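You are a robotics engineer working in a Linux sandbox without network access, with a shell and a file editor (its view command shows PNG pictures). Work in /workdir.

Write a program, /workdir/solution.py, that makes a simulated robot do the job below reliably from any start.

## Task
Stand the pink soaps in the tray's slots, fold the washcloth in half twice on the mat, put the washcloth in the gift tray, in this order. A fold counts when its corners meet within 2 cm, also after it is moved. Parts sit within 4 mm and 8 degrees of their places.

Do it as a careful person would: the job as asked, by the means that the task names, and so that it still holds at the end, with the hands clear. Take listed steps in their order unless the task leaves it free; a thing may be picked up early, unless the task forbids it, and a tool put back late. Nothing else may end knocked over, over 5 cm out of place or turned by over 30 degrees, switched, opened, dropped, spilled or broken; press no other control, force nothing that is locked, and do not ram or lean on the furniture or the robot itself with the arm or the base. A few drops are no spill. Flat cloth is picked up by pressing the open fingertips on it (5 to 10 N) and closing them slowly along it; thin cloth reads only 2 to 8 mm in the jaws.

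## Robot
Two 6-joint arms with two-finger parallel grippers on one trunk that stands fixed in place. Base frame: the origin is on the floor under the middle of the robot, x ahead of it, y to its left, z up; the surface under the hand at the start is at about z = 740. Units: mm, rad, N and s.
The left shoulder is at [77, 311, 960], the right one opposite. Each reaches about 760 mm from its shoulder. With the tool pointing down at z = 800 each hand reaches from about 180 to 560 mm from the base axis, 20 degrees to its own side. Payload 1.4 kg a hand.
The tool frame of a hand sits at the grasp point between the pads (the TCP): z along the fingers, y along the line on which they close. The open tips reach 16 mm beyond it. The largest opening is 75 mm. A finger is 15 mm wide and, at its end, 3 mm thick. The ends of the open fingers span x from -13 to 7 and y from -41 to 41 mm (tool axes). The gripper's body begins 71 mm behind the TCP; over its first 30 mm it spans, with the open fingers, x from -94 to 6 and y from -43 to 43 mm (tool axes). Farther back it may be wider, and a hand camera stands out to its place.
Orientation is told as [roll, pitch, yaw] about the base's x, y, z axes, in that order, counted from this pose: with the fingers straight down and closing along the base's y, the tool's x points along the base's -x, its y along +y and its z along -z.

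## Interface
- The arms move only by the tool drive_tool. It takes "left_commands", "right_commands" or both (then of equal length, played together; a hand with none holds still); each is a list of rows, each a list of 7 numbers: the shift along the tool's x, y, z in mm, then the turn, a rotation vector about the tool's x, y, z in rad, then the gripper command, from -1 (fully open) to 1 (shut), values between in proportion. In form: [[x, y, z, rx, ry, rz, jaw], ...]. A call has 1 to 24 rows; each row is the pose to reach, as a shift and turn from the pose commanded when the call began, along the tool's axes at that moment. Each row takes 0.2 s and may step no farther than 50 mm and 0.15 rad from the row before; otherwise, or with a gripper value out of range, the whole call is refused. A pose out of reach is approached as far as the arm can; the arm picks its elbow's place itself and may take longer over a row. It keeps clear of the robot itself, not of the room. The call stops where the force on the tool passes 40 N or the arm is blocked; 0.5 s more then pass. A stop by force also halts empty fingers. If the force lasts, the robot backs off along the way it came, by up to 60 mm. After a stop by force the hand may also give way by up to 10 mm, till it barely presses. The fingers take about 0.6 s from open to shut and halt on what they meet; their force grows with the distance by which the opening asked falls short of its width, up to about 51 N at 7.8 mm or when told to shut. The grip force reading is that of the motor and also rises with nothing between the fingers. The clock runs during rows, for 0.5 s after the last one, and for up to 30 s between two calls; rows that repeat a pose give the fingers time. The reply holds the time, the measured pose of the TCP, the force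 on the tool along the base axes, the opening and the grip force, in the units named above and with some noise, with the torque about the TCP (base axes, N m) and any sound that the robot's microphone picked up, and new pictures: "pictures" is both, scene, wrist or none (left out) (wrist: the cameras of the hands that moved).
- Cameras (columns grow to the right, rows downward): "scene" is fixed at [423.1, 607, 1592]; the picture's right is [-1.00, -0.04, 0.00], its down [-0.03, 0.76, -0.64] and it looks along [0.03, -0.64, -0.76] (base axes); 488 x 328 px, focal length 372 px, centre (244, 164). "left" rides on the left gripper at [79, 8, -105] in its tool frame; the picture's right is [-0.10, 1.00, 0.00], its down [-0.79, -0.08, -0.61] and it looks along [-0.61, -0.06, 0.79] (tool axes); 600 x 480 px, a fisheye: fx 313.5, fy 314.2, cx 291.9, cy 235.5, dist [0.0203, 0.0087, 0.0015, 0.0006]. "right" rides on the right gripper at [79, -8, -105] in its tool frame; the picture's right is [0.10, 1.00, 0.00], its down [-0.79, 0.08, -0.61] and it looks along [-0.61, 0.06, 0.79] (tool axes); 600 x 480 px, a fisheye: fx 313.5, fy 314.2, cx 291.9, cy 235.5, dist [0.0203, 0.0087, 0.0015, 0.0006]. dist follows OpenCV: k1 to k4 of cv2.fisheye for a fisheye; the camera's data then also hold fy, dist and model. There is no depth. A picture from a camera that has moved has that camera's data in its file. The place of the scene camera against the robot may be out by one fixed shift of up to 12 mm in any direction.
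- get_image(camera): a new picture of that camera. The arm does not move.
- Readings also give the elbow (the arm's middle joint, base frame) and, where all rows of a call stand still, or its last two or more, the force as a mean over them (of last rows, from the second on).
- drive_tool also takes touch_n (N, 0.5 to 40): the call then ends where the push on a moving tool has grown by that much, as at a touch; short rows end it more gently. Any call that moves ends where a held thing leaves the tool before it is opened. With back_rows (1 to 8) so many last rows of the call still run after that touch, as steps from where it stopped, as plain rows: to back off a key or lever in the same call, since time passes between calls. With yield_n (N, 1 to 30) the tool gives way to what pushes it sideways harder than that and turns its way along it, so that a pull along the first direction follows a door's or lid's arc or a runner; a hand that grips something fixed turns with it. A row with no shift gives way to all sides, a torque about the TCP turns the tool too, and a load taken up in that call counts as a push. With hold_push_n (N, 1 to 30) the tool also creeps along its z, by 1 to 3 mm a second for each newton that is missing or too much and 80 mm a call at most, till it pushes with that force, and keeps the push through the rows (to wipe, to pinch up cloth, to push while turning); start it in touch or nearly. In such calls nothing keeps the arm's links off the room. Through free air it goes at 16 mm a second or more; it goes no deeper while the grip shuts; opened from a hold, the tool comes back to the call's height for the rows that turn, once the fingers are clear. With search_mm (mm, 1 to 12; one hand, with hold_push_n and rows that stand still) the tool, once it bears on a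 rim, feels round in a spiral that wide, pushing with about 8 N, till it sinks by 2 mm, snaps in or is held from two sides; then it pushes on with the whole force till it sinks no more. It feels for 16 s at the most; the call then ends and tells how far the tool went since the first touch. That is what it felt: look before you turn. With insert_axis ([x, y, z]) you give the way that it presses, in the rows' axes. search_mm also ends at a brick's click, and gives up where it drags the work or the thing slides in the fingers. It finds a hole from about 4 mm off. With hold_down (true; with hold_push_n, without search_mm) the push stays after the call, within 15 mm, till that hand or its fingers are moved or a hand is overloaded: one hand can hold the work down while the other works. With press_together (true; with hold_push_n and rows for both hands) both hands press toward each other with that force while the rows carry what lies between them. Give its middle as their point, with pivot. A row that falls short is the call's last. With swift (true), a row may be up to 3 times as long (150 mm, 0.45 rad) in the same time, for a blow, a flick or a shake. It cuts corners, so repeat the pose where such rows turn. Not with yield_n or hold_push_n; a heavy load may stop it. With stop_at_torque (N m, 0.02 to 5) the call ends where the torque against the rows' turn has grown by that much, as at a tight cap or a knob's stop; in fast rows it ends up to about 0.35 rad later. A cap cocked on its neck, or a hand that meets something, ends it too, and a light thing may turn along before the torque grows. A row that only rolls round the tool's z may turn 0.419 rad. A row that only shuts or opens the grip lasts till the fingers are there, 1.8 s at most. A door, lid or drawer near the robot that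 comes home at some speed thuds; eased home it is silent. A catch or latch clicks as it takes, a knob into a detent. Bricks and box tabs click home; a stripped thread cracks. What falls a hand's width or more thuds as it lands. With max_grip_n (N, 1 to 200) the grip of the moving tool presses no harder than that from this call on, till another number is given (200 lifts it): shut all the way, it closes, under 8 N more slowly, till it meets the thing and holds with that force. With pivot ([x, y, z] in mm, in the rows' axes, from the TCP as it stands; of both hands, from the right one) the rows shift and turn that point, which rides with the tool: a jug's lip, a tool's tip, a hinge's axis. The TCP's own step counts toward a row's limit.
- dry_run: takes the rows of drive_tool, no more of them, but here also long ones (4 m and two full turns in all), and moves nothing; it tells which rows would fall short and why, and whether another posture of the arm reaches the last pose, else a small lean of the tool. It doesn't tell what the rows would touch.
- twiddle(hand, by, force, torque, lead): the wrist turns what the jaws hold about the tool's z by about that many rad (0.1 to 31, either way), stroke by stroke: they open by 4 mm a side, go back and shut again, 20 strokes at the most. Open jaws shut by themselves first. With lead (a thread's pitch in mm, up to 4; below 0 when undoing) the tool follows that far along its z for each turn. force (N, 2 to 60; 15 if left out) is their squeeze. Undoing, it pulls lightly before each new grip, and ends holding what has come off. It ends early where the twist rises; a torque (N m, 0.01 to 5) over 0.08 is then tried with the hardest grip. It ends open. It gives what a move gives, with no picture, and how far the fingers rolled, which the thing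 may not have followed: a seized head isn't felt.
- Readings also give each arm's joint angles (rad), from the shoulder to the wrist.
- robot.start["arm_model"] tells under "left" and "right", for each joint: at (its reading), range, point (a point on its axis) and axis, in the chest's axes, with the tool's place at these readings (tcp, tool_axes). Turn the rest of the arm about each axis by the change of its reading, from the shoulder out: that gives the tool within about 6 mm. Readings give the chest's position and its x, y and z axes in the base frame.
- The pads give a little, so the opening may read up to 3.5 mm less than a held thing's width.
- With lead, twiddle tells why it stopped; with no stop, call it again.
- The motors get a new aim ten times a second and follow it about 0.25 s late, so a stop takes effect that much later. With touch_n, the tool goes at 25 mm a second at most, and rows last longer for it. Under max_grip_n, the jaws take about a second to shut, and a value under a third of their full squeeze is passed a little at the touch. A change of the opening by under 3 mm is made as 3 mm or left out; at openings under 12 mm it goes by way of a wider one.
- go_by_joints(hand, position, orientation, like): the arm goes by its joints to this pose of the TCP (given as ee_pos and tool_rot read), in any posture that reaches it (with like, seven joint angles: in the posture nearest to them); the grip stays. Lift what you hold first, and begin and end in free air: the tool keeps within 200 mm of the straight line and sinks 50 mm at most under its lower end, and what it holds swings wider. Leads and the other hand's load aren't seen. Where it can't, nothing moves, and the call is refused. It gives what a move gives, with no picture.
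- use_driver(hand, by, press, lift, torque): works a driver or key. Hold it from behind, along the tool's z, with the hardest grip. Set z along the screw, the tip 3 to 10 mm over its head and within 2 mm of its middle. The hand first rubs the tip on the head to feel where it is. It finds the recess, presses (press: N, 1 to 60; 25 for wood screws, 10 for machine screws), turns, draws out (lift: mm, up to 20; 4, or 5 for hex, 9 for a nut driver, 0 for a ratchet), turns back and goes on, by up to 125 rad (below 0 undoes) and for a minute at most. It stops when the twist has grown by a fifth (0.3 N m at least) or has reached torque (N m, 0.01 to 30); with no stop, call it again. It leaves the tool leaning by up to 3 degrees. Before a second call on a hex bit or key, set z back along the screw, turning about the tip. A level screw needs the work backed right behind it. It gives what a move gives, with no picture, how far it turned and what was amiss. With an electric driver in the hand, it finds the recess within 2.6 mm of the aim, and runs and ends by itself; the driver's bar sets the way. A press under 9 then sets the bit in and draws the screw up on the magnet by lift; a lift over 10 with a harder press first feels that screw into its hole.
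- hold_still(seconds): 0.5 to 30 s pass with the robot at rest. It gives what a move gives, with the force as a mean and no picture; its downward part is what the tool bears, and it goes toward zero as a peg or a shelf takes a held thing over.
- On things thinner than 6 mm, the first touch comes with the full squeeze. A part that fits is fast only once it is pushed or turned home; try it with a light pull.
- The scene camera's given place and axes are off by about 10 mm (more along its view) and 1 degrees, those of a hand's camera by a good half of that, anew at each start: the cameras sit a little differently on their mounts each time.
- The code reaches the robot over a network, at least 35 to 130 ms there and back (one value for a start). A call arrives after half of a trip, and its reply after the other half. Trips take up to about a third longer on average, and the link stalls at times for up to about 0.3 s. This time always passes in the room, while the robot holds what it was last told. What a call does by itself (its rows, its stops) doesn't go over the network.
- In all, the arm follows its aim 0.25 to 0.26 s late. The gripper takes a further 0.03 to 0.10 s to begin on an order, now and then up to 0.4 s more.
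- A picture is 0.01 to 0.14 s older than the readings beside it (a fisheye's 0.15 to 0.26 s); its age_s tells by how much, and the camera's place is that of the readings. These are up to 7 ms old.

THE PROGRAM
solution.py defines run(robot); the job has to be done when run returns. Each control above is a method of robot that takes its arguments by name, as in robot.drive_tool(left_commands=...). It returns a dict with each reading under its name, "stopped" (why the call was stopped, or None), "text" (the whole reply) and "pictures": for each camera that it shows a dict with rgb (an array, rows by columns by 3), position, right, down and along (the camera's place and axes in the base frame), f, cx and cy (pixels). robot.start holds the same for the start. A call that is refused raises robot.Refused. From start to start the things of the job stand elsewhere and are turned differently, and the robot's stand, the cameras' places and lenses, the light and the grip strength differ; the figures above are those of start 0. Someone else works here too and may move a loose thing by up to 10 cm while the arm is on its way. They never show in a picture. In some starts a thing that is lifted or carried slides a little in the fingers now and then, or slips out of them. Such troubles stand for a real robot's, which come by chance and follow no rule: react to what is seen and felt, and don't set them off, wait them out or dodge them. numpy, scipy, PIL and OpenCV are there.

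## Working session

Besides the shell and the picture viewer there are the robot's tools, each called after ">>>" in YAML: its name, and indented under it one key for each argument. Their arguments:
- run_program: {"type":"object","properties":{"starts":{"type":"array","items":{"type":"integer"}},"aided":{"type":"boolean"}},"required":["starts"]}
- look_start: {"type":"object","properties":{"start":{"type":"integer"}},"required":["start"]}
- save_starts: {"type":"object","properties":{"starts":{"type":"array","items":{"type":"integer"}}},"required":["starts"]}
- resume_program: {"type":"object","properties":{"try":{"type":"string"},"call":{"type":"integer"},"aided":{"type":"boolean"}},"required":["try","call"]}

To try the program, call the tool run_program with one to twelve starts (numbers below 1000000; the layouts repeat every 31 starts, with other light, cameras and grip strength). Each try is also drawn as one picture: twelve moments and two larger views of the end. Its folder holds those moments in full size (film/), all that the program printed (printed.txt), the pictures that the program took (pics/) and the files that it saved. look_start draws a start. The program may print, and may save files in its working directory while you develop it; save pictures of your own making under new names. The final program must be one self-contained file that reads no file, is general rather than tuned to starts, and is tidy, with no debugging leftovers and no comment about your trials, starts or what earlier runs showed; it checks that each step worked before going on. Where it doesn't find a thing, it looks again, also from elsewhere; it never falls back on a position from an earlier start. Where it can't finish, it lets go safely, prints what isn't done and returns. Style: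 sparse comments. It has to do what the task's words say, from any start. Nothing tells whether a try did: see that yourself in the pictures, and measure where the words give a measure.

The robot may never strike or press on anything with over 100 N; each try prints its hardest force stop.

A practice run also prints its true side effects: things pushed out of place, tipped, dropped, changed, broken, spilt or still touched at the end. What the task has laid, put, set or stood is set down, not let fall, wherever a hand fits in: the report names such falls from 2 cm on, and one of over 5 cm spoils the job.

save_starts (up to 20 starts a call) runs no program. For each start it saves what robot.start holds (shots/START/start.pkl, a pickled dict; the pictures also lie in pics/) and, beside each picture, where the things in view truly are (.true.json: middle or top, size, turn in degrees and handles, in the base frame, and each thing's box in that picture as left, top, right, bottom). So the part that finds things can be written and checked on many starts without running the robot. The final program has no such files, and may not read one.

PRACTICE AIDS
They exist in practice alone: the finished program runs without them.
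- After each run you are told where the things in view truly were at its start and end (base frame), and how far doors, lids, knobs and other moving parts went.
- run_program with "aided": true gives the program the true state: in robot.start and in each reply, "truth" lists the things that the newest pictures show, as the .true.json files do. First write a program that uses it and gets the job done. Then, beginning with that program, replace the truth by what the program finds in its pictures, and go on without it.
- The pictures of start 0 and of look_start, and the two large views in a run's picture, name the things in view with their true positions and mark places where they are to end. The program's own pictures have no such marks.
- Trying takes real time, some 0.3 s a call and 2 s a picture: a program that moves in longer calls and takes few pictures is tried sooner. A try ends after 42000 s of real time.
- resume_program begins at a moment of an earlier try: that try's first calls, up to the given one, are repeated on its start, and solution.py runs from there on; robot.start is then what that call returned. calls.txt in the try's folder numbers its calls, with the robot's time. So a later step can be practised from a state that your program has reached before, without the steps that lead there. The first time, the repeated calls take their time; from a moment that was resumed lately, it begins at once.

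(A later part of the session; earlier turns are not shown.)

```bash
cd /workdir; cat src/g_cloth.py src/h_main.py
```

```text
# ---------------------------------------------------------------- the cloth

class Washcloth:
    """Spreads the washcloth, folds it twice and lays it in the tray."""

    def __init__(self, rig, soaps):
        self.rig, self.soaps = rig, soaps
        self.random = np.random.default_rng(0)
        self.folds, self.frame, self.floor = 0, None, MAT_Z
        self.bottom_corner = self.ledges = self.overhang = None
        self.released, self.lays, self.poor_flats, self.poor_halves = [], [], [], []
        self.surprises = self.strokes_left = self.area_before = 0

    def run(self):
        for _ in range(120):
            try:
                if self.advance():
                    return
                self.surprises = 0
            except Surprise as surprise:
                note('SURPRISE', surprise)  #dev
                self.surprises += 1
                self.rig.draw_back()
                if self.surprises > 7:
                    raise Trouble(str(surprise))
        raise Trouble("the washcloth could not be folded neatly")

    def advance(self):
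        """Look at the cloth and do the next thing that it needs; True if it needs nothing more."""
        _T['frame'] = self.frame  #dev
        if _T['t'] > _T.setdefault('t0', _T['t']) + _T.get('limit', 1500): raise Trouble('time limit')  #dev
        self.soaps.check_tray()
        near = None if self.frame is None else self.frame[:2]
        outline = self.look(near, (190, 150, 105)[self.folds], self.floor + 3 + self.folds * LAYER / 2)
        if not self.folds:
            flat = None if self.frame is None or self.surprises > 2 else outline.flat_frame(self.frame)
            if outline.area < min(0.62 * 4 * FLAT.prod(), 1.1 * self.area_before):
                self.part_layers(outline)
            elif flat is None or not self.fold(flat, outline):
                self.spread(outline)
            return False
        half = (HALF, QUARTER)[self.folds - 1]
        frame, off = outline.folded_frame(self.frame, half, range(self.folds))
        sound = np.abs(off).max() < 25 and norm(frame[:2] - near) < 45 and self.surprises < 3
        if sound and self.folds == 1 and (aligned := self.align(moved(frame, across=(off[1] - off[3]) / 2))):
            self.fold_again(*aligned)
            return False
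        spread, shift = self.misfit(frame) if sound and self.folds == 2 else (np.inf, None)
        if shift is not None:
            self.strokes_left -= 1
            self.stroke(frame, 22 * unit(shift) - 8, shift, self.floor + 3.5 * LAYER)
        elif spread < ALLOWED_SPREAD and self.floor == MAT_Z:
            self.stow(frame, outline)
        elif spread < ALLOWED_SPREAD and self.lies_in_tray(outline):
            return True
        else:
            self.unfold(frame, half, outline)
        return False

    def lies_in_tray(self, outline):
        local = to_local(self.soaps.tray, np.insert(outline.contour, 2, self.floor, axis=1))
        return box_distance(local[:, 0] - BED_X, local[:, 1], BED_HALF).max() < 8

    def spread(self, outline):
        """Lay the cloth out by two corners; where no two promise well, draw it out by one."""
        corners = [(place, inward, doubt + 0.8 * sum(norm(held - place[:2]) < 70 for held in self.released))
                   for place, inward, doubt in outline.corners() if to_local(self.rig.mat, place)[0] > BENCH_FRONT + 4]
        pairs = [(a[2] + b[2], [a, b]) for a, b in itertools.combinations(corners, 2) if 110 < norm(a[0] - b[0]) < 295]
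        plans, (frames, costs) = [], self.flat_places()
        for doubt, pair in sorted(pairs, key=lambda pair: pair[0])[:5]:
            if doubt < 5 and not any(cost < doubt for cost, _ in plans):
                plan = self.plan_spreading(pair, outline, frames, costs - costs[0])
                plans += [(doubt + 0.3 * plan[0], plan)] if plan else []
        if plans:
            plan = min(plans, key=lambda plan: plan[0])[1]
        else:
            ways = itertools.product(sorted(corners, key=lambda corner: corner[2]), (290, 200))
            plan = next(filter(None, (self.plan_dragging(CORNER_GRIP, corner, outline, frames[0, :2], lift) for corner, lift in ways)), None)
        if plan is None:
            raise Surprise("the washcloth has no corner that a hand can take")
        note('SPREAD' if plans else 'DRAG', [r[0, :2] for r in plan[2].values()])  #dev
        self.handle(CORNER_GRIP, plan[2], outline)
        self.frame, self.released = plan[1][:4], self.released[-4:] + [rows[-1, :2] for rows in plan[2].values()]
        if plans:
            self.lays, self.area_before = self.lays + [self.frame], outline.area

    def part_layers(self, outline):
        """Stroke across a cloth that stays doubled, so that the corners of its layers come apart."""
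        _, sides, angle = cv2.minAreaRect(outline.contour.astype(np.float32))
        across = np.radians(angle) + np.pi / 2 * (sides[0] > sides[1]) + np.pi * self.random.integers(2)
        self.area_before = 0
        note('PART')  #dev
        self.stroke(np.r_[outline.centre, across, 1], np.zeros(2), np.array([50.0, 0.0]), MAT_Z + 2 * LAYER)

    def unfold(self, frame, half, outline):
        """Take the top layer of the folded cloth by its corner and draw it out on the mat."""
        if _T.get('no redo'): raise Trouble('would unfold')  #dev
        corner = spots(frame, [18, 10] - half, self.floor + (2 * self.folds - 1) * LAYER - 4), frame[2] + frame[3] * np.pi / 2, 0
        plan = self.plan_dragging(TOP_GRIP, corner, outline, self.flat_places()[0][0, :2], 260)
        self.folds, self.floor, self.released, self.area_before = 0, MAT_Z, [], 0
        if plan is None:
            raise Surprise("the folded washcloth is out of reach")
        note('UNFOLD')  #dev
        self.handle(TOP_GRIP, plan[2], outline)
        self.frame = plan[1][:4]

    def fold(self, flat, outline):
        """Fold the flat cloth along its middle; False if the hands can't get at it."""
        _T['frame'] = flat; note('FLAT', cloth_truth(self.rig))  #dev
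        plan = self.plan_first_fold(flat)
        if plan:
            _T['frame'] = plan[1][4:8]; note('FOLD 1', plan[1][8], cloth_truth(self.rig))  #dev
            self.handle(EDGE_GRIP, plan[2], outline)
            self.folds, self.frame, self.lays = 1, moved(plan[1][:4], hand=plan[1][8]), []
        else:
            self.poor_flats += [moved(flat, turn=turn) for turn in np.arange(4) * np.pi / 2]
        return bool(plan)

    def close_view(self, frame, corner, z):
        """A view straight down on a corner of the cloth."""
        place, near = spots(frame, corner, z), np.array([[18, 18], [18, -15], [18, -45], [15, -75], [-45, -75]])
        view = self.rig.look_from(self.rig.nearer_arm(place), place, UP, spots(frame, corner + np.sign(corner) * np.r_[near, near[:, ::-1]], z))
        keep_views('corner', [view], frame, corner, z, true_corners(self.rig))  #dev
        return view

    def corners_at(self, quarter):
        """Where in its frame the corners of the twice folded cloth are: the top one, the bottom one and those between."""
        z, corner = self.floor + 3 * LAYER, -QUARTER
        view = self.close_view(quarter, corner, z)
        top = corner_layers(view, quarter, corner, z)[0] + CURL
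        side, end = (edge_end(view, quarter, corner, z - LAYER, k) for k in (0, 1))
        if self.floor == MAT_Z:
            bottom = in_frame(quarter, self.bottom_corner)
            second, self.overhang = np.array([bottom[0] + self.ledges[1], end[1]]), bottom[1] - end[1]
        else:
            # The lower layers may be hidden, but they can't reach farther from the creases than they are wide.
            second = np.array([max(end[0], corner[0] + HEM + self.ledges[1] / 2), end[1]])
            bottom = second + [-self.ledges[1], self.overhang]
        note('  seen', *[np.round(c, 1) for c in (top, bottom, second, side, end)], true_near(self.rig, quarter, corner))  #dev
        return np.array([top, bottom, second, side, end])

    def layers(self, half, last_seen):
        """Where in the frame of the once folded cloth the corners of its top layer are, and those of the bottom one.

        A hidden bottom corner is taken to be where along x it was last seen, or else well under the top layer.
        """
        z, tops, bottoms = MAT_Z + 1.5 * LAYER, [], []
        for end, corner in enumerate(HALF * [[-1, 1], [-1, -1]]):
            view = self.close_view(half, corner, z)
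            top, bottom = corner_layers(view, half, corner, z)
            side_ledge, end_ledge = (bottom - top) * np.sign(corner)
            if side_ledge < 2.5 and end_ledge > 5:
                last_seen[end] = edge_end(view, half, corner, z - LAYER, 1)[0]
            elif side_ledge > 1:
                last_seen[end] = top[0] - max(side_ledge, 3)
            elif end in last_seen:
                last_seen[end] = max(last_seen[end], top[0] - 3)
            bottom[0] = last_seen.get(end, top[0] + 5.5)
            note('  seen', top.round(1), bottom.round(1), 'ledges %.1f %.1f' % (side_ledge, end_ledge), true_near(self.rig, half, corner))  #dev
            tops.append(top)
            bottoms.append(bottom)
        tops, bottoms = np.array(tops), np.array(bottoms)
        bottoms[:, 1] = tops[:, 1] + (bottoms - tops)[:, 1].sum()
        self.bottom_corner = spots(half, [bottoms[1, 0], bottoms[:, 1].mean() - CLOTH_HALF], MAT_Z)[:2]
        return tops, bottoms

    def align(self, half):
        """Stroke the top layer into the place that it needs for the second fold.

        Gives the cloth's frame and how much farther than usual its end has to be carried; None if it stays askew.
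        """
        _T['frame'] = half; note('HALF', half, cloth_truth(self.rig))  #dev
        last_seen = {}
        for strokes_left in range(7, -1, -1):
            top, bottom = self.layers(half, last_seen)
            self.ledges = (top - bottom)[:, 0]
            sidewise, lengthwise = SIDE_LEDGES - self.ledges, (bottom - top)[0, 1] - END_LEDGE
            misses = np.abs([*sidewise, lengthwise]) / [7, 4.5, 3.3]
            if misses.max() < 1 or np.abs([*sidewise, lengthwise]).max() > 32 or not strokes_left:
                break
            end = int(lengthwise < 0) if misses.argmax() == 2 else misses.argmax()
            inward = misses.argmax() < 2 and sidewise[end] > 0
            shift = np.array([min(sidewise[end], 9 * inward), lengthwise * (end == (lengthwise < 0))])
            places = np.c_[np.full(24, 25 if inward else -20), np.linspace(92 - 184 * end, 0, 24)]
            on_mat = np.abs(to_local(self.rig.mat, spots(half, places, MAT_Z))[:, :2]).max(1) < MAT_HALF - 35
            self.stroke(half, places[on_mat.argmax()], shift, MAT_Z + 2 * LAYER)
        if misses.max() > 1.7:
            return None
        edge = (top + bottom)[:, 0] / 2
        frame = moved(half, edge.mean() + HALF[0], bottom[0, 1] - HALF[1], (edge[1] - edge[0]) / (2 * CLOTH_HALF))
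        return frame, lengthwise

    def fold_again(self, half, farther):
        costs = self.finishing_costs(half[None]).ravel()
        plan = best_plan(self.rig, self.rig.arms, costs, lambda arm: [second_fold(arm, half, farther)], self.soaps.solids(), IF_NEED_BE_NARROWLY)
        if plan is None:
            self.poor_halves.append(half)
            raise Surprise("the folded washcloth is out of reach")
        _T['frame'] = half; note('FOLD 2', half, farther, cloth_truth(self.rig))  #dev
        self.handle(END_GRIP, plan[2], None)
        self.folds, self.frame, self.strokes_left = 2, moved(half, across=-CLOTH_HALF / 2), 3

    def misfit(self, quarter):
        """How far apart the corners of the twice folded cloth are, and the shift of its top layer that would help, if any."""
        _T['frame'] = quarter; note('QUARTER' if self.floor == MAT_Z else 'IN TRAY', quarter, cloth_truth(self.rig))  #dev
        corners = self.corners_at(quarter)
        spread = norm(corners - corners[:, None]).max()
        shift = corners[1] + [(self.ledges[1] - self.ledges[0]) / 2, -RETREAT] - corners[0]
        shift -= np.clip(shift, -2, 2)
        note('  spread %.1f' % spread, shift)  #dev
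        if self.floor == MAT_Z:
            helps = spread > ALLOWED_SPREAD - RETREAT
        else:
            helps = ALLOWED_SPREAD <= spread < ALLOWED_SPREAD + norm(shift) + 2
        return spread, shift if helps and self.strokes_left and 1.5 < norm(shift) < 35 else None

    def stow(self, quarter, outline):
        self.soaps.inspect_tray()
        arm, (beds, askew) = self.rig.right, self.beds(quarter[3])
        costs = stowing_cost(arm, quarter, beds, self.soaps.tray) + askew
        plan = best_plan(self.rig, beds, costs, lambda bed: [into_tray(arm, quarter, bed, self.soaps.tray)], self.soaps.solids(), IF_NEED_BE_NARROWLY)
        if plan is None:
            self.poor_halves.append(moved(quarter, across=CLOTH_HALF / 2))
            raise Surprise("the folded washcloth can't be brought to the tray")
        _T['frame'] = quarter; note('STOW', cloth_truth(self.rig))  #dev
        self.handle(STACK_GRIP, plan[2], outline)
        self.frame, self.floor, self.strokes_left = plan[1], self.bed_z(), 3

    def look(self, near, radius, z):
        """The cloth's outline; it is sought within a radius of a place, then wherever it seems to be."""
        rig = self.rig
        for attempt in range(4):
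            if near is None or attempt == 2:
                rig.park(*rig.arms)
                near = Outline([rig.scene_view()], rig.mat[0], z).centre
            views = rig.look(rig.nearer_arm(near), at_height(near, z), 170 + radius, 3, radius)
            outline = Outline(views, near, z)
            keep_views('cloth', views, near, z, truth('washcloth'), rig.mat, self.soaps.tray)  #dev
            note('look', outline.centre, int(outline.area), outline.whole, np.array([c[2] for c in outline.corners()][:5]), cloth_truth(rig))  #dev
            snap_outline(outline, views)  #dev
            if outline.whole:
                break
            near, radius = outline.centre, min(radius + 40, 220)
        return outline

    def places(self, half, elbow_room, reach, step=20):
        """Frames on and about the mat in which a rectangle has room; how awkward it is in each, and how far off the mat."""
        rig, span = self.rig, np.arange(-reach, reach + 1, step)
        x, y, turn = np.array(list(itertools.product(span, span, np.arange(24) * np.pi / 12))).T
        frames = np.c_[to_world(rig.mat, np.c_[x, y, 0 * x])[:, :2], turn + heading(rig.mat[1][:, 0]), np.ones(len(x))]
        x, y, _ = np.moveaxis(to_local(rig.mat, placed(frames, rim(half, 300, 0)[0])[..., :3]), -1, 0)
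        off_mat = np.maximum(np.maximum(np.abs(x), np.abs(y)) - MAT_HALF, 0).max(-1)
        points = placed(frames, np.vstack([rim(half + elbow_room, 30, 0)[0], np.zeros(4)]), MAT_Z + 8)[..., :3]
        gaps = [thing.gap(points).min(-1) for thing in (tray_box(self.soaps.tray), self.soaps.bystanders)]
        room = np.min(gaps + [x.min(-1) - BENCH_FRONT + 5, y.min(-1) - BENCH_RIGHT], axis=0)
        awkward = np.maximum(25 - room, 0) / 12 + np.maximum(5 - room, 0) / 6
        return frames[room > -5], awkward[room > -5], off_mat[room > -5]

    def flat_places(self):
        """The best frames to lay the cloth out in for the first fold, and their costs."""
        frames, awkward, off_mat = self.places(FLAT, np.array([15, 20]), 160)
        costs = awkward + off_mat / 50 + 1.5 * likeness(frames, self.poor_flats) + 0.3 * likeness(frames, self.lays[2:])
        frames, costs = cheapest(1200, frames, costs)
        frames, costs = np.vstack([frames, moved(frames, hand=-1)]), np.tile(costs, 2)
        return cheapest(300, frames, costs + joint_cost([first_fold(arm, frames, frames) for arm in self.rig.arms]))

    def plan_spreading(self, corners, outline, frames, costs):
        """Lay the cloth out by two corners in one of some frames."""
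        def tasks(flat, order):
            pair = corners[::order]
            hand = np.sign(wrap(heading(outline.centre - pair[1][0][:2]) - heading(pair[0][0] - pair[1][0])))
            return [spreading(arm, corner, flat, hand) for arm, corner in zip(self.rig.arms, pair)]

        options, totals = [], []
        for order in (1, -1):
            edge = heading(order * (corners[0][0] - corners[1][0]))
            swing = np.abs(wrap(edge - frames[:, 2] - frames[:, 3] * np.pi / 2))
            options.append(np.c_[frames, np.full(len(frames), order)])
            totals.append(costs + joint_cost(tasks(frames, order)) + np.where(swing < 2, 0.2 * swing, np.inf))
        return best_plan(self.rig, np.vstack(options), np.concatenate(totals), lambda o: tasks(o[:4], int(o[4])), self.soaps.solids())

    def plan_dragging(self, grip, corner, outline, goal, lift):
        """Draw the cloth by one corner till it lies about a goal."""
        frames, awkward, _ = self.places(DRAG_HALF, 15, 160)
        away = np.abs(wrap(frames[:, 2] - heading(corner[0][:2] - outline.centre)))
        frames, costs = cheapest(300, frames, awkward + norm(frames[:, :2] - goal) / 40 + 0.6 * away + self.random.uniform(0, 0.5, len(frames)))
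        options = np.vstack([np.c_[frames, np.full(len(frames), i)] for i in (0, 1)])
        costs = np.concatenate([costs + dragging(arm, grip, corner, frames, lift).cost() for arm in self.rig.arms])
        return best_plan(self.rig, options, costs, lambda o: [dragging(self.rig.arms[int(o[4])], grip, corner, o[:4], lift)], self.soaps.solids())

    def beds(self, hand):
        """The frames in which the folded cloth fits into the tray."""
        tray = self.soaps.tray
        centre = to_world(tray, [BED_X, 0, 0])[:2]
        askew = np.tile([0, -0.12, 0.12], 4)
        turns = heading(tray[1][:, 0]) + np.repeat(np.arange(4), 3) * np.pi / 2 + askew
        return np.array([[*centre, turn, hand] for turn in turns]), 4 * np.abs(askew)

    def bed_z(self):
        return self.soaps.tray[0][2] + TRAY_FLOOR

    def finishing_costs(self, halves):
        """What it costs to make the second fold in these frames with each arm, and to put the cloth in the tray."""
        rig, costs = self.rig, np.zeros(len(halves))
        for hand in (-1, 1):
            some = halves[:, 3] == hand
            if some.any():
                beds, askew = self.beds(hand)
                quarters = moved(halves[some], across=-CLOTH_HALF / 2)
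                costs[some] = (stowing_cost(rig.right, quarters[:, None], beds, self.soaps.tray) + askew).min(-1)
        tasks = [second_fold(arm, halves) for arm in rig.arms]
        return np.array([costs + task.cost() + 7 * END_GRIP.snag(rig.mat, task.start) for task in tasks])

    def plan_first_fold(self, middle):
        """The options are the frame to lay the cloth in, the one to take it in and the end to carry afterwards."""
        def tasks(half, flat):
            return [first_fold(arm, flat, half) for arm in self.rig.arms]

        frames, awkward, off_mat = self.places(HALF, np.array([10, 30]), 120, 13)
        costs = awkward + (off_mat / 25) ** 2 + norm(frames[:, :2] - middle[:2]) / 300 + 1.5 * likeness(frames, self.poor_halves)
        frames, costs = cheapest(1500, frames, costs)
        finish = {hand: self.finishing_costs(moved(frames, hand=hand)).min(0) for hand in (1, -1)}
        options, totals = [], []
        for turn, hand in itertools.product(np.arange(4) * np.pi / 2, (1, -1)):
            flat, halves = moved(middle, turn=turn, hand=hand * middle[3]), moved(frames, hand=hand)
            swing = np.abs(wrap(halves[:, 2] - flat[2]))
            cost = costs + joint_cost(tasks(halves, flat)) + np.where(swing < 1, 0.5 * swing, np.inf) + abs(np.sin(turn))
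            for end in (1, -1):
                options.append(np.c_[halves, np.tile([*flat, end], (len(halves), 1))])
                totals.append(cost + finish[hand * end])
        return best_plan(self.rig, np.vstack(options), np.concatenate(totals), lambda o: tasks(o[:4], o[4:8]), self.soaps.solids())

    def press(self, grip, routes, outline):
        """Press the open fingers on the cloth at the start of their routes; how far off the hands were aimed for that."""
        rig, arms = self.rig, list(routes)
        offsets = {arm: np.zeros(3) for arm in arms}

        def poses(height):
            return {arm: shifted(fingers_at(grip.opened(routes[arm][0], grip.opening)), offsets[arm] + height * UP) for arm in arms}

        rig.park(*[arm for arm in rig.arms if arm not in routes])
        rig.swing({arm: arm.joints(pose) for arm, pose in poses(70).items()}, {arm: grip.opening for arm in arms})
        if outline and not all(outline.agrees_with(rig.view(arm)) for arm in arms):
            raise Surprise("the washcloth is no longer where it was")
        for attempt in range(3):
            rig.settle(poses(10 + LAYER * grip.layers), min(grip.tolerance, 3))
            rig.follow({arm: [pose] for arm, pose in poses(2).items()}, 12)
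            rig.stay(arms, 2, pushes={arm: -grip.force * UP for arm in arms}, max_grip_n=200)
            slides = {arm: grip.slide(arm, routes[arm][0]) for arm in arms}
            note('pressed', *[np.r_[slides[arm][:2], arm.tip[2] - MAT_Z, arm.force[2]].round(1) for arm in arms])  #dev
            if attempt == 2 or max(map(norm, slides.values())) < grip.tolerance:
                break
            rig.follow({arm: [pose] for arm, pose in poses(8 + LAYER * grip.layers).items()}, 12, pushes={arm: np.zeros(3) for arm in arms})
            offsets = {arm: offsets[arm] - (0.9, 0.6)[attempt] * slides[arm] for arm in arms}
        return offsets

    def shut(self, grip, routes, offsets):
        """Shut the pressed fingers. In a sweep the hands lean into it and go ahead of the jaws, so that the inner fingers stay put."""
        rig, arms = self.rig, list(routes)
        width = grip.opening
        for _ in range(4):
            widths = np.r_[width, np.arange(width, 12, -7.0), 0, 0]
            paths = {arm: [arm.joints(shifted(fingers_at(grip.opened(routes[arm][0], w)), offsets[arm]), arm.way[0])
                           for w in np.r_[width, widths[2:], 0]] for arm in arms}
            pushes = {arm: [-grip.force * at_height(grip.bracing * direction(grip.outward(routes[arm][0])), 1)] * len(widths) for arm in arms}
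            if rig.play(paths, {arm: widths for arm in arms}, pushes):
                break
            note('  widths', *[arm.width for arm in arms])  #dev
            width = min(arm.width for arm in arms)
        note('shut', *[(arm.width, grip.slide(arm, routes[arm][0])[:2]) for arm in arms], cloth_truth(rig))  #dev
        jammed = [arm for arm in arms if arm.width > 8 + 4 * grip.layers]
        if jammed:
            rig.follow({arm: [shifted(arm.target, 6 * UP)] * 3 for arm in jammed}, 3, pushes={arm: np.zeros(3) for arm in jammed})
            note('JAMMED', *[arm.width for arm in arms])  #dev
        if min(arm.width for arm in arms) < 1.8:
            self.let_go(grip, {arm: rows[:1] for arm, rows in routes.items()})
            raise Surprise("the fingers missed the washcloth")

    def stroke(self, frame, place, shift, z):
        """Draw the top layer along with the fingertips, by a shift through a place in a frame."""
        rig, shift = self.rig, shift + np.where(shift < 0, *SPRING) * unit(shift)
        closings = heading(shift) + np.arange(4) * np.pi / 4
        stops = np.array([placed(frame, [[*(place + share * shift), 0, closing] for share in (-0.5, 0.5)], z - 4) for closing in closings])
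        tasks = [Task(arm, STROKE, own[:1], own[1:]) for arm in rig.arms for own in stops]
        costs = [task.cost() + norm(task.start[:2] - arm_base(task.arm.side)[:2]) / 500 for task in tasks]
        plan = best_plan(rig, tasks, costs, lambda task: [task], self.soaps.solids())
        if plan is None:
            raise Surprise("the folded washcloth is out of reach")
        arm, routes = plan[1].arm, plan[2]
        self.press(STROKE, routes, None)
        along = unit(routes[arm][1, :3] - routes[arm][0, :3])
        goal = arm.tip + norm(shift) * along
        for gain in (1.0, 0.8, 0.6, 0.6):
            if (goal - arm.tip) @ along > 1.5:
                rig.follow({arm: [shifted(arm.target, gain * at_height(goal - arm.tip, 0))]}, 6)
        note('stroked', place.round(), shift.round(), 'short', in_frame(frame, goal[:2]) - in_frame(frame, arm.tip[:2]), 'z', arm.tip[2] - MAT_Z, arm.force, cloth_truth(rig))  #dev
        rig.follow({arm: [shifted(arm.pose, 70 * UP)]}, 15, pushes={arm: np.zeros(3)})

    def lead(self, routes, step=20.0):
        """Follow the routes to their ends, whether or not the cloth keeps up."""
        rig = self.rig
        rig.stay(list(routes), 1, pushes={arm: np.zeros(3) for arm in routes})
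        ahead = {arm: in_between(rows, 3)[1:] for arm, rows in routes.items()}
        for _ in range(4):
            if rig.follow({arm: zip(*fingers_at(rows)) for arm, rows in ahead.items()}, step):
                break
            reached = np.argmin(sum(norm(rows[:, :3] - arm.tip) for arm, rows in ahead.items()))
            ahead = {arm: rows[min(reached + 1, len(rows) - 1):] for arm, rows in ahead.items()}
        note('led', *[(arm.width, arm.tip - routes[arm][-1, :3]) for arm in routes], cloth_truth(rig))  #dev

    def let_go(self, grip, routes):
        """Open the fingers at the ends of their routes; an inner finger that stands on the cloth doesn't drag it."""
        rig, arms = self.rig, list(routes)
        if grip is STACK_GRIP:
            widths, heights = np.array([(14, 0), (21, 0), (28, 0), (35, 0), (35, 0), (42, 9), (50, 18), (58, 27), (58, 50), (58, 70)]).T
            paths = {arm: [arm.joints(fingers_at(raised(grip.opened(rows[-1], width), height)), arm.way[0]) for width, height in zip(widths, heights)]
                     for arm, rows in routes.items()}
            rig.play(paths, {arm: np.r_[0, widths[:-1]] for arm in arms}, {arm: np.zeros(3) for arm in arms})
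        else:
            rig.stay(arms, 3, {arm: [grip.release] * 3 for arm in arms}, {arm: np.zeros(3) for arm in arms})
            rig.follow({arm: [shifted(arm.target, 70 * UP)] for arm in arms})

    def handle(self, grip, routes, outline):
        self.shut(grip, routes, self.press(grip, routes, outline))
        self.lead(routes)
        self.let_go(grip, routes)


# ---------------------------------------------------------------- the job

def run(robot):
    rig = Rig(robot)
    soaps = Soaps(rig)
    cloth = Washcloth(rig, soaps)
    try:
        Survey(rig).run()
        soaps.run()
        note('SOAPS DONE')  #dev
        cloth.run()
        note('CLOTH DONE', cloth_truth(rig))  #dev
        soaps.recount()
        print("Done.")
    except (Trouble, robot.Refused, ValueError) as trouble:
        note('TROUBLE', trouble)  #dev
        steps = ["standing the soaps in the slots", "folding the washcloth", "laying it in the tray"]
        print("Not done: %s (%s)." % (", ".join(steps[len(soaps.filled) == len(SLOT_YS):]), trouble))
    for step in (soaps.set_aside, rig.draw_back, lambda: rig.park(*rig.arms)):
        with contextlib.suppress(Trouble, robot.Refused):
            step()
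```

```bash
cd /workdir; cat src/e_cloth_sight.py src/f_cloth_plan.py
```

```text
# ---------------------------------------------------------------- seeing the cloth
# A frame of the cloth is [x, y, heading, hand]; hand is 1, or -1 where its y axis is mirrored.
# A stop of the fingers is [x, y, z, the heading along which they close].

CLOTH_HALF = 137.75
FLAT, HALF, QUARTER = CLOTH_HALF * np.array([[1, 1], [0.5, 1], [0.5, 0.5]])
LAYER = 6.0
HEM = 1.0


def placed(frames, stops, z=MAT_Z):
    """Stops that are given in the cloth's frame, in the base frame; for one frame or many."""
    x, y, turn, hand = np.moveaxis(np.asarray(frames, float), -1, 0)[..., None]
    a, b, height, closing = np.asarray(stops, float).T
    c, s = np.cos(turn), np.sin(turn)
    return np.stack(np.broadcast_arrays(x + c * a - s * hand * b, y + s * a + c * hand * b, z + height, turn + hand * closing), -1)


def spots(frame, xy, z):
    """Points that are given in the cloth's frame, in the base frame."""
    xy = np.asarray(xy, float)
    return placed(frame, np.pad(xy.reshape(-1, 2), ((0, 0), (0, 2))), z)[:, :3].reshape(*xy.shape[:-1], 3)


def moved(frames, along=0.0, across=0.0, turn=0.0, hand=1):
    """Frames shifted along their own axes, turned and mirrored."""
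    stop = placed(frames, [[along, across, 0, turn]])[..., 0, :]
    return np.stack([stop[..., 0], stop[..., 1], stop[..., 3], np.asarray(frames)[..., 3] * hand], -1)


def in_frame(frame, points):
    out = direction(frame[2])
    return (points - frame[:2]) @ np.array([out, frame[3] * out[::-1] * [-1, 1]]).T


def likeness(frames, others):
    """For each frame, how many of the others are about the same."""
    return sum(np.exp(-(norm(frames[:, :2] - other[:2]) / 45) ** 2 - (wrap(frames[:, 2] - other[2]) / 0.3) ** 2) for other in others)


def rim(half, step=8.0, inset=10.0):
    """Stops round a rectangle, heading out of it; and for each the side that it is on."""
    stops = []
    for side in range(4):
        out, reach, span = direction(side * np.pi / 2), half[side % 2], half[1 - side % 2] - inset
        stops += [[*(reach * out + t * out[::-1] * [-1, 1]), 0, side * np.pi / 2] for t in np.linspace(-span, span, int(2 * span / step) + 1)]
    return np.array(stops), np.round(np.array(stops)[:, 3] / (np.pi / 2)).astype(int)


def edges_across(view, points):
    """For strips of points that run out of the cloth: the index at which its top layer ends, and at which all of it does."""
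    seen = ndimage.minimum_filter1d(view.look_up(view.open, points).min(-1) > 0.9, 13)
    cloth = view.look_up(view.yellow(), points).mean(-1) > 0.5
    slope = ndimage.gaussian_filter1d(view.look_up(np.log(view.grey + 2), points).mean(-1), 2.0, order=1)
    sharp = np.abs(slope - ndimage.median_filter(slope, (1, 41))) * seen
    peaks = (sharp > max(0.007, 7 * np.median(sharp))) & (sharp == ndimage.maximum_filter1d(sharp, 9))
    found = np.full((len(points), 2), np.nan)
    for ends, rims, inside, visible in zip(found, peaks, cloth, seen):
        outer = np.argmax(~inside & visible) - 4
        if outer > 20 and visible[outer - 20:outer].all():
            ends[:] = min([*np.nonzero(rims)[0], outer]), outer
    return found


def line_start(along, across):
    """Where the straight line begins that most of these points lie on."""
    known = np.isfinite(across)
    if known.mean() < 0.5:
        raise Surprise("a corner of the washcloth can't be made out")
    slopes = np.linspace(-0.25, 0.25, 51)[:, None]
    starts = across[known] - slopes * along[known]
    middles = np.median(starts, axis=1, keepdims=True)
    return middles[np.argmin(np.minimum(np.abs(starts - middles), 1.5).mean(1) + 2 * np.abs(slopes[:, 0])), 0]


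def corner_layers(view, frame, corner, z):
    """From a view straight down on a corner of the cloth: where in the frame its top layer ends, and where all layers do."""
    out, across = np.sign(corner), np.arange(-48, 30, 0.25)
    top, outer = np.array(corner, float), np.array(corner, float)
    for first in (30, 9):
        along = first + np.arange(0, 40, 4.0)
        for k in (0, 1):
            inward = along[:, None, None] + np.arange(-4, 4.1, 0.5)
            strips = np.broadcast_arrays(corner[k] + out[k] * across[:, None], top[1 - k] - out[1 - k] * inward)[::1 - 2 * k]
            ends = across[0] + 0.25 * edges_across(view, spots(frame, np.stack(strips, -1), z))
            top[k], outer[k] = (corner[k] + out[k] * (line_start(along, end) - HEM) for end in ends.T)
    return top, outer


def edge_end(view, frame, corner, z, k):
    """Follow the outline along the edge that faces the frame's axis k toward a corner: where does it first turn off?"""
    out, steps = np.sign(corner), np.arange(-45, 35, 0.25)
    strips = np.broadcast_arrays(steps, steps[:, None])[::1 - 2 * k]
    points = spots(frame, corner + out * np.stack(strips, -1), z)
    labels = ndimage.label(cv2.morphologyEx(np.uint8(view.look_up(view.yellow(), points) > 0.5), cv2.MORPH_OPEN, disc(3)))[0]
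    cloth = (labels == labels[0, 0]) & (labels > 0)
    if not cloth.any() or cloth[-1].any() or cloth[:, -1].any():
        raise Surprise("a corner of the washcloth can't be made out")
    reach = np.where(cloth, steps, -99).max(1)
    score = ndimage.uniform_filter1d(reach, 5) + 0.7 * steps
    last = score[:np.argmax(np.maximum.accumulate(score) - score > 0.8) + 1].argmax()
    return corner + out * (np.array([reach[max(last - 8, 0)], steps[last] + 1])[::1 - 2 * k] - HEM)


class Outline:
    """The cloth as seen from above in some views, at the height of its edges."""

    def __init__(self, views, near, z):
        self.grid, self.z = Grid(near, np.array([320, 320]), 1.25), z
        points = self.grid.points(z)
        seen = np.array([view.look_up(view.open, points) for view in views]) > 0.99
        share = np.where(seen, [view.look_up(view.yellow(), points) for view in views], 1).min(0) * seen.any(0)
        labels, count = ndimage.label(cv2.morphologyEx((share > 0.5).astype(np.uint8), cv2.MORPH_OPEN, disc(2)))
        if count == 0:
            raise Surprise("the washcloth was not found")
        self.mask = ndimage.binary_fill_holes(labels == np.bincount(labels.ravel())[1:].argmax() + 1)
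        self.depth = ndimage.distance_transform_edt(self.mask) * self.grid.step
        self.area = self.mask.sum() * self.grid.step ** 2
        self.centre = self.grid.xy[self.mask].mean(0)
        contour = max(cv2.findContours(self.mask.astype(np.uint8), cv2.RETR_EXTERNAL, cv2.CHAIN_APPROX_NONE)[0], key=len)[:, 0, ::-1]
        self.whole = ndimage.minimum_filter(seen.any(0), 7, mode="constant")[tuple(contour.T)].mean() > 0.99
        contour = ndimage.gaussian_filter1d(self.grid.place(contour), 1.5, axis=0, mode="wrap")
        length = np.r_[0, np.cumsum(norm(np.diff(contour, axis=0)))]
        self.contour = np.array([np.interp(np.arange(0, length[-1]), length, axis) for axis in contour.T]).T

    def beyond(self, stops, reach=30.0):
        """How far beyond each stop, along its heading, the cloth ends."""
        steps = np.arange(0.25 - reach, reach, 0.5)[:, None]
        return 0.5 * self.grid.read(self.mask, stops[:, None, :2] + steps * direction(stops[:, 3])[:, None]).sum(1) - reach

    def fit(self, frame, stops):
        """The frame in which the stops lie on the outline, and how far that is from each."""
        slopes = np.c_[direction(stops[:, 3]), stops[:, 0] * np.sin(stops[:, 3]) - stops[:, 1] * np.cos(stops[:, 3])]
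        for scale in (20, 10, 5, 3, 2, 2):
            miss = self.beyond(placed(frame, stops))
            weights = 1 / np.sqrt(1 + (miss / scale) ** 2)
            frame = moved(frame, *np.linalg.lstsq(slopes * weights[:, None], miss * weights, rcond=1e-4)[0])
        return frame, self.beyond(placed(frame, stops))

    def extremes(self):
        """The four points of the outline that span the most."""
        hull = cv2.convexHull(self.contour[::3].astype(np.float32))[:, 0]
        spans = hull - hull[:, None]
        areas = spans[:, :, None, 0] * spans[:, None, :, 1] - spans[:, :, None, 1] * spans[:, None, :, 0]
        i, j = np.unravel_index(np.ptp(areas, axis=2).argmax(), areas.shape[:2])
        return hull[[i, j, areas[i, j].argmax(), areas[i, j].argmin()]]

    def flat_frame(self, guess):
        """The frame of a cloth that lies about as guessed; None unless it is smooth all round."""
        frame, miss = self.fit(np.r_[self.centre, guess[2:]], rim(FLAT, 4, 14)[0])
        miss = ndimage.median_filter(miss, 7, mode="wrap")
        note('  flat?', frame, np.percentile(miss, [0, 4, 50, 96, 100]))  #dev
        return frame if miss.min() > -7 and miss.max() < 9 else None

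    def folded_frame(self, guess, half, creases):
        """The frame of a folded cloth that lies about as guessed, laid along its creases; and how far each side is off."""
        stops, side = rim(half, 5, 22)
        frame = np.r_[self.centre, guess[2:]]
        for _ in range(2):
            frame = self.fit(frame, stops[np.isin(side, creases)])[0]
            miss = self.beyond(placed(frame, stops))
            off = np.array([np.median(miss[side == k]) for k in range(4)])
        note('  folded?', frame, off, [np.percentile(miss[side == k], [5, 95]).round().tolist() for k in range(4)])  #dev
        return frame, off

    def corners(self):
        """What may be corners of the cloth: place, heading into the cloth and doubt, the likeliest first."""
        def chord(first, last):
            return np.roll(self.contour, -last, axis=0) - np.roll(self.contour, -first, axis=0)

        def between(a, b):
            return np.abs(wrap(heading(a) - heading(b)))

        ahead, behind = unit(chord(6, 26)), unit(chord(-6, -26))
        inward = unit(ahead + behind)
        obtuse, blunt = between(ahead, behind) - np.pi / 2, np.abs(between(chord(0, 9), chord(0, -9)) - between(ahead, behind))
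        askew = np.minimum(np.abs(between(chord(6, 100), chord(-6, -100)) - np.pi / 2), 0.5)
        doubt = 0.3 * obtuse + 2.5 * np.maximum(obtuse, 0) + blunt + 2.5 * askew
        doubt += 1.5 * np.minimum(norm(self.contour[:, None] - self.extremes()).min(1) / 30, 1)
        doubt[self.grid.read(self.depth, self.contour + 25 * inward) < 8] = np.inf
        best = np.nonzero((doubt == ndimage.minimum_filter1d(doubt, 61, mode="wrap")) & (doubt < 4.5))[0]
        return [(at_height(self.contour[i], MAT_Z), heading(inward[i]), doubt[i]) for i in best[np.argsort(doubt[best])]]

    def agrees_with(self, view):
        """Whether a later view shows the cloth in the same place."""
        points = self.grid.points(self.z)
        there = (self.depth > 8) & view.sees(points)
        return there.sum() < 300 or view.look_up(np.maximum(view.yellow(), 1 - view.lit), points)[there].mean() > 0.93


# ---------------------------------------------------------------- planning the hands' ways with the cloth

LEANS = np.radians([-20, -10, 0, 10, 20, 30, 40, 46, 52])
# Cloth is set down this far short of its place, so that being dragged there draws it smooth.
RUN_UP = 60.0
DRAG_HALF = np.array([170.0, 90.0])
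FIRST_FOLD_OFFSET = 6.5
# The second fold lands a little short, as its top layer can be drawn out but hardly pushed back.
SECOND_FOLD_LANDING = 103.0
# The inner layer creeps out in the second fold; set back by this much at the end that is carried, it does so at both ends alike.
END_LEDGE = 13.0
# The ledges along the open side, at the end that is carried and at the one that stays, where it shows the bottom corner.
SIDE_LEDGES = np.array([-1.0, 2.5])
# A stroked layer springs back by about this much along x and y: if drawn outward, and if pushed inward.
SPRING = np.array([[3.5, 8.5], [9.0, 8.5]])
# The topmost corner curls up, so it lies farther in than it looks.
CURL = np.array([0.0, 2.5])
# On the way into the tray the top layer draws back from the bottom corner by about this much.
RETREAT = 4.5
ALLOWED_SPREAD = 18.0
IF_NEED_BE_NARROWLY = (4, 1, -2)


class Grip:
    """A way of taking cloth. The fingers are set down `opening` apart within a `tolerance`, press with `force` and shut on `layers`.

    With a tilt, the outer finger stands lower, on the mat, and sweeps the cloth's end up to the inner one.
    The hand may take so many `turns` about the vertical, and `stiffness` is the cost of twisting what it holds.
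    The stops head from the inner finger to the outer one.
    """

    def __init__(self, opening, force, tilt, layers, tolerance, release=45, bracing=0.0, turns=2, stiffness=8.0):
        self.opening, self.force, self.tilt, self.layers, self.tolerance = opening, force, tilt, layers, tolerance
        self.release, self.bracing = release, bracing
        self.turn, self.lean = np.array(list(itertools.product(np.arange(turns) * 2 * np.pi / turns, LEANS))).T
        twist, askew = np.abs(wrap(self.turn - self.turn[:, None])), np.abs(wrap(self.turn, np.pi))[:, None]
        self.change = stiffness * (3 * twist ** 2 + (self.lean - self.lean[:, None]) ** 2) + 2 * askew ** 2
        self.change[(twist > 1.7) | (askew > 0.6)] = np.inf

    def postures(self, stops):
        """For each way of holding the hand, the stops as rows of x, y, z, yaw, lean and roll."""
        x, y, z, closing = np.moveaxis(stops, -1, 0)[..., None, :]
        turn, lean = self.turn[:, None], self.lean[:, None]
        return np.stack(np.broadcast_arrays(x, y, z, closing + turn - np.pi / 2, lean, -self.tilt * np.cos(turn)), -1)

    def opened(self, row, width):
        """The row from which the fingers, at that width, shut onto the given one."""
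        if not self.tilt:
            return row
        return row + np.r_[direction(self.outward(row)) * (max(width, 8) / 2 - 4), np.sin(self.tilt) * max(width, 8) / 2, 0, 0, 0]

    @staticmethod
    def outward(row):
        return row[3] - np.sign(row[5]) * np.pi / 2

    def slide(self, arm, row):
        """How far the fingers are, sideways, from where they would shut onto a row."""
        return at_height(arm.tip - to_world(fingers_at(self.opened(row, arm.width)), FINGERTIP), 0)

    def snag(self, mat, stops):
        """From 0 to 1, how likely the outer finger is to run into the mat's edge."""
        def inset(reach):
            points = stops[..., :3] + reach * np.concatenate([direction(stops[..., 3]), 0 * stops[..., :1]], -1)
            return MAT_HALF - np.abs(to_local(mat, points)[..., :2]).max(-1)

        return np.clip(np.minimum(18 - inset(self.opening - 4), 22 + inset(4)) / 15, 0, 1) ** 2


CORNER_GRIP = Grip(50, 7, 0.1, 1, 6, bracing=0.3, turns=12, stiffness=0.12)
EDGE_GRIP = Grip(45, 7, 0.0, 1, 1.0)
END_GRIP = Grip(62, 6, 0.14, 2, 8, release=40, bracing=0.58)
STACK_GRIP = Grip(58, 7, 0.22, 4, 8, release=58, bracing=0.68)
STROKE = Grip(30, 3, 0.0, 2, 20)
TOP_GRIP = Grip(54, 10, 0.0, 3, 8, turns=12, stiffness=0.12)
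WALL_GRIP = Grip(30, 0, 0.0, 0, 2, stiffness=1000.0)


def fingers_at(rows):
    """The tool's poses with the lowest edge of the shut fingertips at these rows."""
    R = rot_z(rows[..., 3]) @ rot_x(rows[..., 5]) @ rot_y(-rows[..., 4]) @ TOOL_DOWN
    return rows[..., :3] - turned(R, FINGERTIP) + 7.5 * np.abs(R[..., 2:, 0]) * UP, R


def raised(row, by):
    return row + np.r_[by * UP, 0, 0, 0]


def in_between(rows, count=4):
    marks = np.linspace(0, len(rows) - 1, count * (len(rows) - 1) + 1)
    return np.array([np.interp(marks, np.arange(len(rows)), column) for column in rows.T]).T


class Task:
    """What one hand is to do: take the cloth and lift it through some stops, then lead it through others."""

    def __init__(self, arm, grip, take, lead):
        self.arm, self.grip, self.start = arm, grip, take[..., 0, :]
        self.take, self.lead = grip.postures(take), grip.postures(lead)
        self.take_costs, self.lead_costs = self.strain(self.take), self.strain(self.lead)

    def strain(self, rows):
        margin = self.arm.margin(fingers_at(rows)).min(-1)
        return np.where(margin > 0.06, 0.5 * self.grip.lean ** 2 + 4 * np.maximum(0.35 - margin, 0), np.inf)

    def cost(self):
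        return ((self.take_costs[..., :, None] + self.grip.change).min(-2) + self.lead_costs).min(-1)

    def routes(self, rig, things, count, clearance):
        """The easiest routes that are in reach and clear of things: cost, rows and joint angles."""
        arm, grip, found = self.arm, self.grip, []
        costs = self.take_costs[:, None] + grip.change + self.lead_costs
        for _ in range(12 * count):
            take, lead = np.unravel_index(costs.argmin(), costs.shape)
            if len(found) == count or costs[take, lead] > 6:
                break
            rows = np.vstack([self.take[take], self.lead[lead]])
            bearing = np.unwrap(heading(rows[:, :2] - arm_base(arm.side)[:2]))
            rows[:, 3] = bearing + wrap(rows[:, 3] - bearing)
            start = grip.opened(rows[0], grip.opening)
            q = arm.joints(fingers_at(np.vstack([raised(start, 70), start, in_between(rows), raised(rows[-1], 70)])))
            fine = joint_margin(q) > 0.03
            if fine.all():
                centres, radii = arm.body(q, grip.opening)
                fine = rig.room((centres + np.where(radii > 0, 0, 18)[:, None] * UP, radii), things) > clearance
                fine &= rig.room((centres, radii), things, floor=0) > clearance
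            if fine.all():
                found.append((costs[take, lead], rows, q))
                costs[np.ix_(grip.turn == grip.turn[take], grip.turn == grip.turn[lead])] += 0.3
            if not fine[:2].all():
                costs[take] = np.inf
            if not fine[-4:].all():
                costs[:, lead] = np.inf
            costs[take, lead] = np.inf
        return found


def joint_cost(tasks):
    """The cost of two hands' tasks, with what it costs where one hand is in the other arm's way."""
    cost = sum(task.cost() for task in tasks)
    for mine, other in (tasks, tasks[::-1]):
        base = arm_base(other.arm.side)[:2]
        for rows in ("take", "lead"):
            hand, reach = (getattr(task, rows)[..., 0, :, :2] - base for task in (mine, other))
            along = np.clip((hand * reach).sum(-1) / (reach * reach).sum(-1), 0, 1)
            cost = cost + np.maximum(190 - norm(hand - along[..., None] * reach).min(-1), 0) / 40
    return cost


def plan_tasks(rig, tasks, things, clearance):
    """The easiest routes for one hand or for two at once: their cost and each arm's rows; None if there are none."""
    choices = [task.routes(rig, things, 1 if len(tasks) == 1 else 8, clearance) for task in tasks]
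    for choice in sorted(itertools.product(*choices), key=lambda routes: sum(route[0] for route in routes)):
        joints = {task.arm: route[2] for task, route in zip(tasks, choice)}
        if rig.gap({**rig.rests, **joints}).min() > 30:
            return sum(route[0] for route in choice), {task.arm: route[1] for task, route in zip(tasks, choice)}
    return None


def cheapest(count, options, costs):
    order = np.argsort(costs)[:count]
    return options[order], costs[order]


def best_plan(rig, options, costs, tasks_for, things, clearances=(4,)):
    """Of the cheapest options, the first that the hands can carry out: its cost, itself and their rows; None if none."""
    for clearance, index in itertools.product(clearances, np.argsort(costs)[:25]):
        plan = plan_tasks(rig, tasks_for(options[index]), things, clearance) if np.isfinite(costs[index]) else None
        if plan:
            note('  plan', getattr(options[index], 'name', options[index]), 'cost', costs[index], plan[0], clearance, [(a.name, np.degrees(r[[0, -1], 3:5]).round().tolist()) for a, r in plan[1].items()])  #dev
            return costs[index], options[index], plan[1]
    return None


def corner_stops(corner, lift):
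    place, inward, _ = corner
    return placed([*place[:2], inward, 1], [[30, 0, 0, np.pi], [30, 0, lift, np.pi]], place[2])


def spreading(arm, corner, flat, hand):
    """A corner's way while the cloth is hung up by two and laid out along the frame's x axis.

    The cloth turns over unless the frame is of the given hand.
    """
    way = [(-RUN_UP - 140, 116, 275), (-RUN_UP - 115, 116, 225), (-RUN_UP - 35, 116, 150), (20, 118, 75), (115, 122, 28), (115, 122, 12)]
    lead = placed(flat, [(x, arm.side * y, z, arm.side * np.pi / 4) for x, y, z in way])
    lead[..., 3] += np.pi * (np.asarray(flat)[..., 3:] != hand)
    return Task(arm, CORNER_GRIP, corner_stops(corner, 110), lead)


def dragging(arm, grip, corner, frame, lift):
    """The way of a part of the cloth by which one hand draws the rest along the frame's x axis."""
    way = [(DRAG_HALF[0] - 20 - lift, lift), (DRAG_HALF[0] - 10 - 0.5 * lift, 0.5 * lift), (DRAG_HALF[0], 14)]
    return Task(arm, grip, corner_stops(corner, min(lift, 110)), placed(frame, [(x, 0, z, 0) for x, z in way]))


def first_fold(arm, flat, half):
    """Lifted by the ends of its middle line, the cloth hangs doubled; it is laid along the frame's x axis."""
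    x, y = -FIRST_FOLD_OFFSET, arm.side * (CLOTH_HALF - 18)
    take = placed(flat, [(x, y, 0, 0), (x, y, 150, 0)])
    way = [(-125, 150), (-110, 122), (-55, 85), (5, 46), (54, 12)]
    return Task(arm, EDGE_GRIP, take, placed(half, [(along, y, z, 0) for along, z in way]))


def second_fold(arm, half, farther=0.0):
    """The end on the frame's y axis is carried over in an arc onto the other."""
    arc = [(-9, 4 + 86 * np.cos(t), 86 * np.sin(t)) for t in np.radians([25, 55, 90, 125, 150])]
    stops = placed(half, [(x, y, z, np.pi / 2) for x, y, z in [(-8, CLOTH_HALF - 44, 0), *arc, (-10, -SECOND_FOLD_LANDING - farther, 26)]])
    return Task(arm, END_GRIP, stops[..., :2, :], stops[..., 2:, :])


def trailing(first, last, behind=70.0):
    """Stops from one to another along which what trails the fingers follows them smoothly, and the cost of its bends."""
    first, last = (stop[..., None, :] for stop in np.broadcast_arrays(first, last))
    (a, u), (b, v) = ((stop[..., :2] - behind * direction(stop[..., 3]), direction(stop[..., 3])) for stop in (first, last))
    t, span = np.linspace(0, 1, 8)[:, None], norm(b - a)[..., None]
    points = a + (3 - 2 * t) * t ** 2 * (b - a) + span * t * (1 - t) * ((1 - t) * u - t * v)
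    tangents = unit(6 * t * (1 - t) * (b - a) + span * ((1 - t) * (1 - 3 * t) * u - t * (2 - 3 * t) * v))
    stops = np.concatenate([points + behind * tangents, first[..., 2:3] + t * (last - first)[..., 2:3], heading(tangents)[..., None]], -1)
    return stops, 3.5 * (wrap(np.diff(heading(tangents))) ** 2).sum(-1)


def stowing_stops(quarter, bed, tray):
    take = placed(quarter, [(0, y, height, np.pi / 2) for y, height in ((29, 0), (29, 22), (31, 64))])
    way = (-45, 61), (0, 44), (34, 26), (43, 16), (43, 9)
    return take, placed(bed, [(0, y, height, np.pi / 2) for y, height in way], tray[0][2] + TRAY_FLOOR)


def stowing_cost(arm, quarter, bed, tray):
    take, lead = stowing_stops(quarter, bed, tray)
    over_soaps = direction(lead[..., 0, 3]) @ tray[1][:2, 0] < -0.5
    return Task(arm, STACK_GRIP, take, lead).cost() + trailing(take[..., -1, :], lead[..., 0, :])[1] + over_soaps


def into_tray(arm, quarter, bed, tray):
    """The stack is drawn by its closed end over the rim or the soaps into the tray. Its layers would part if it hung."""
    take, lead = stowing_stops(quarter, bed, tray)
    way = trailing(take[-1], lead[0])[0][1:-1]
    x, y, _ = to_local(tray, way[:, :3]).T
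    way[:, 2] += np.interp(box_distance(x - SLOT_X, y, [SLOT_HALF[0], BED_HALF[1]]), [55, 90], [28, 0])
    return Task(arm, STACK_GRIP, take, np.vstack([way, lead]))
```

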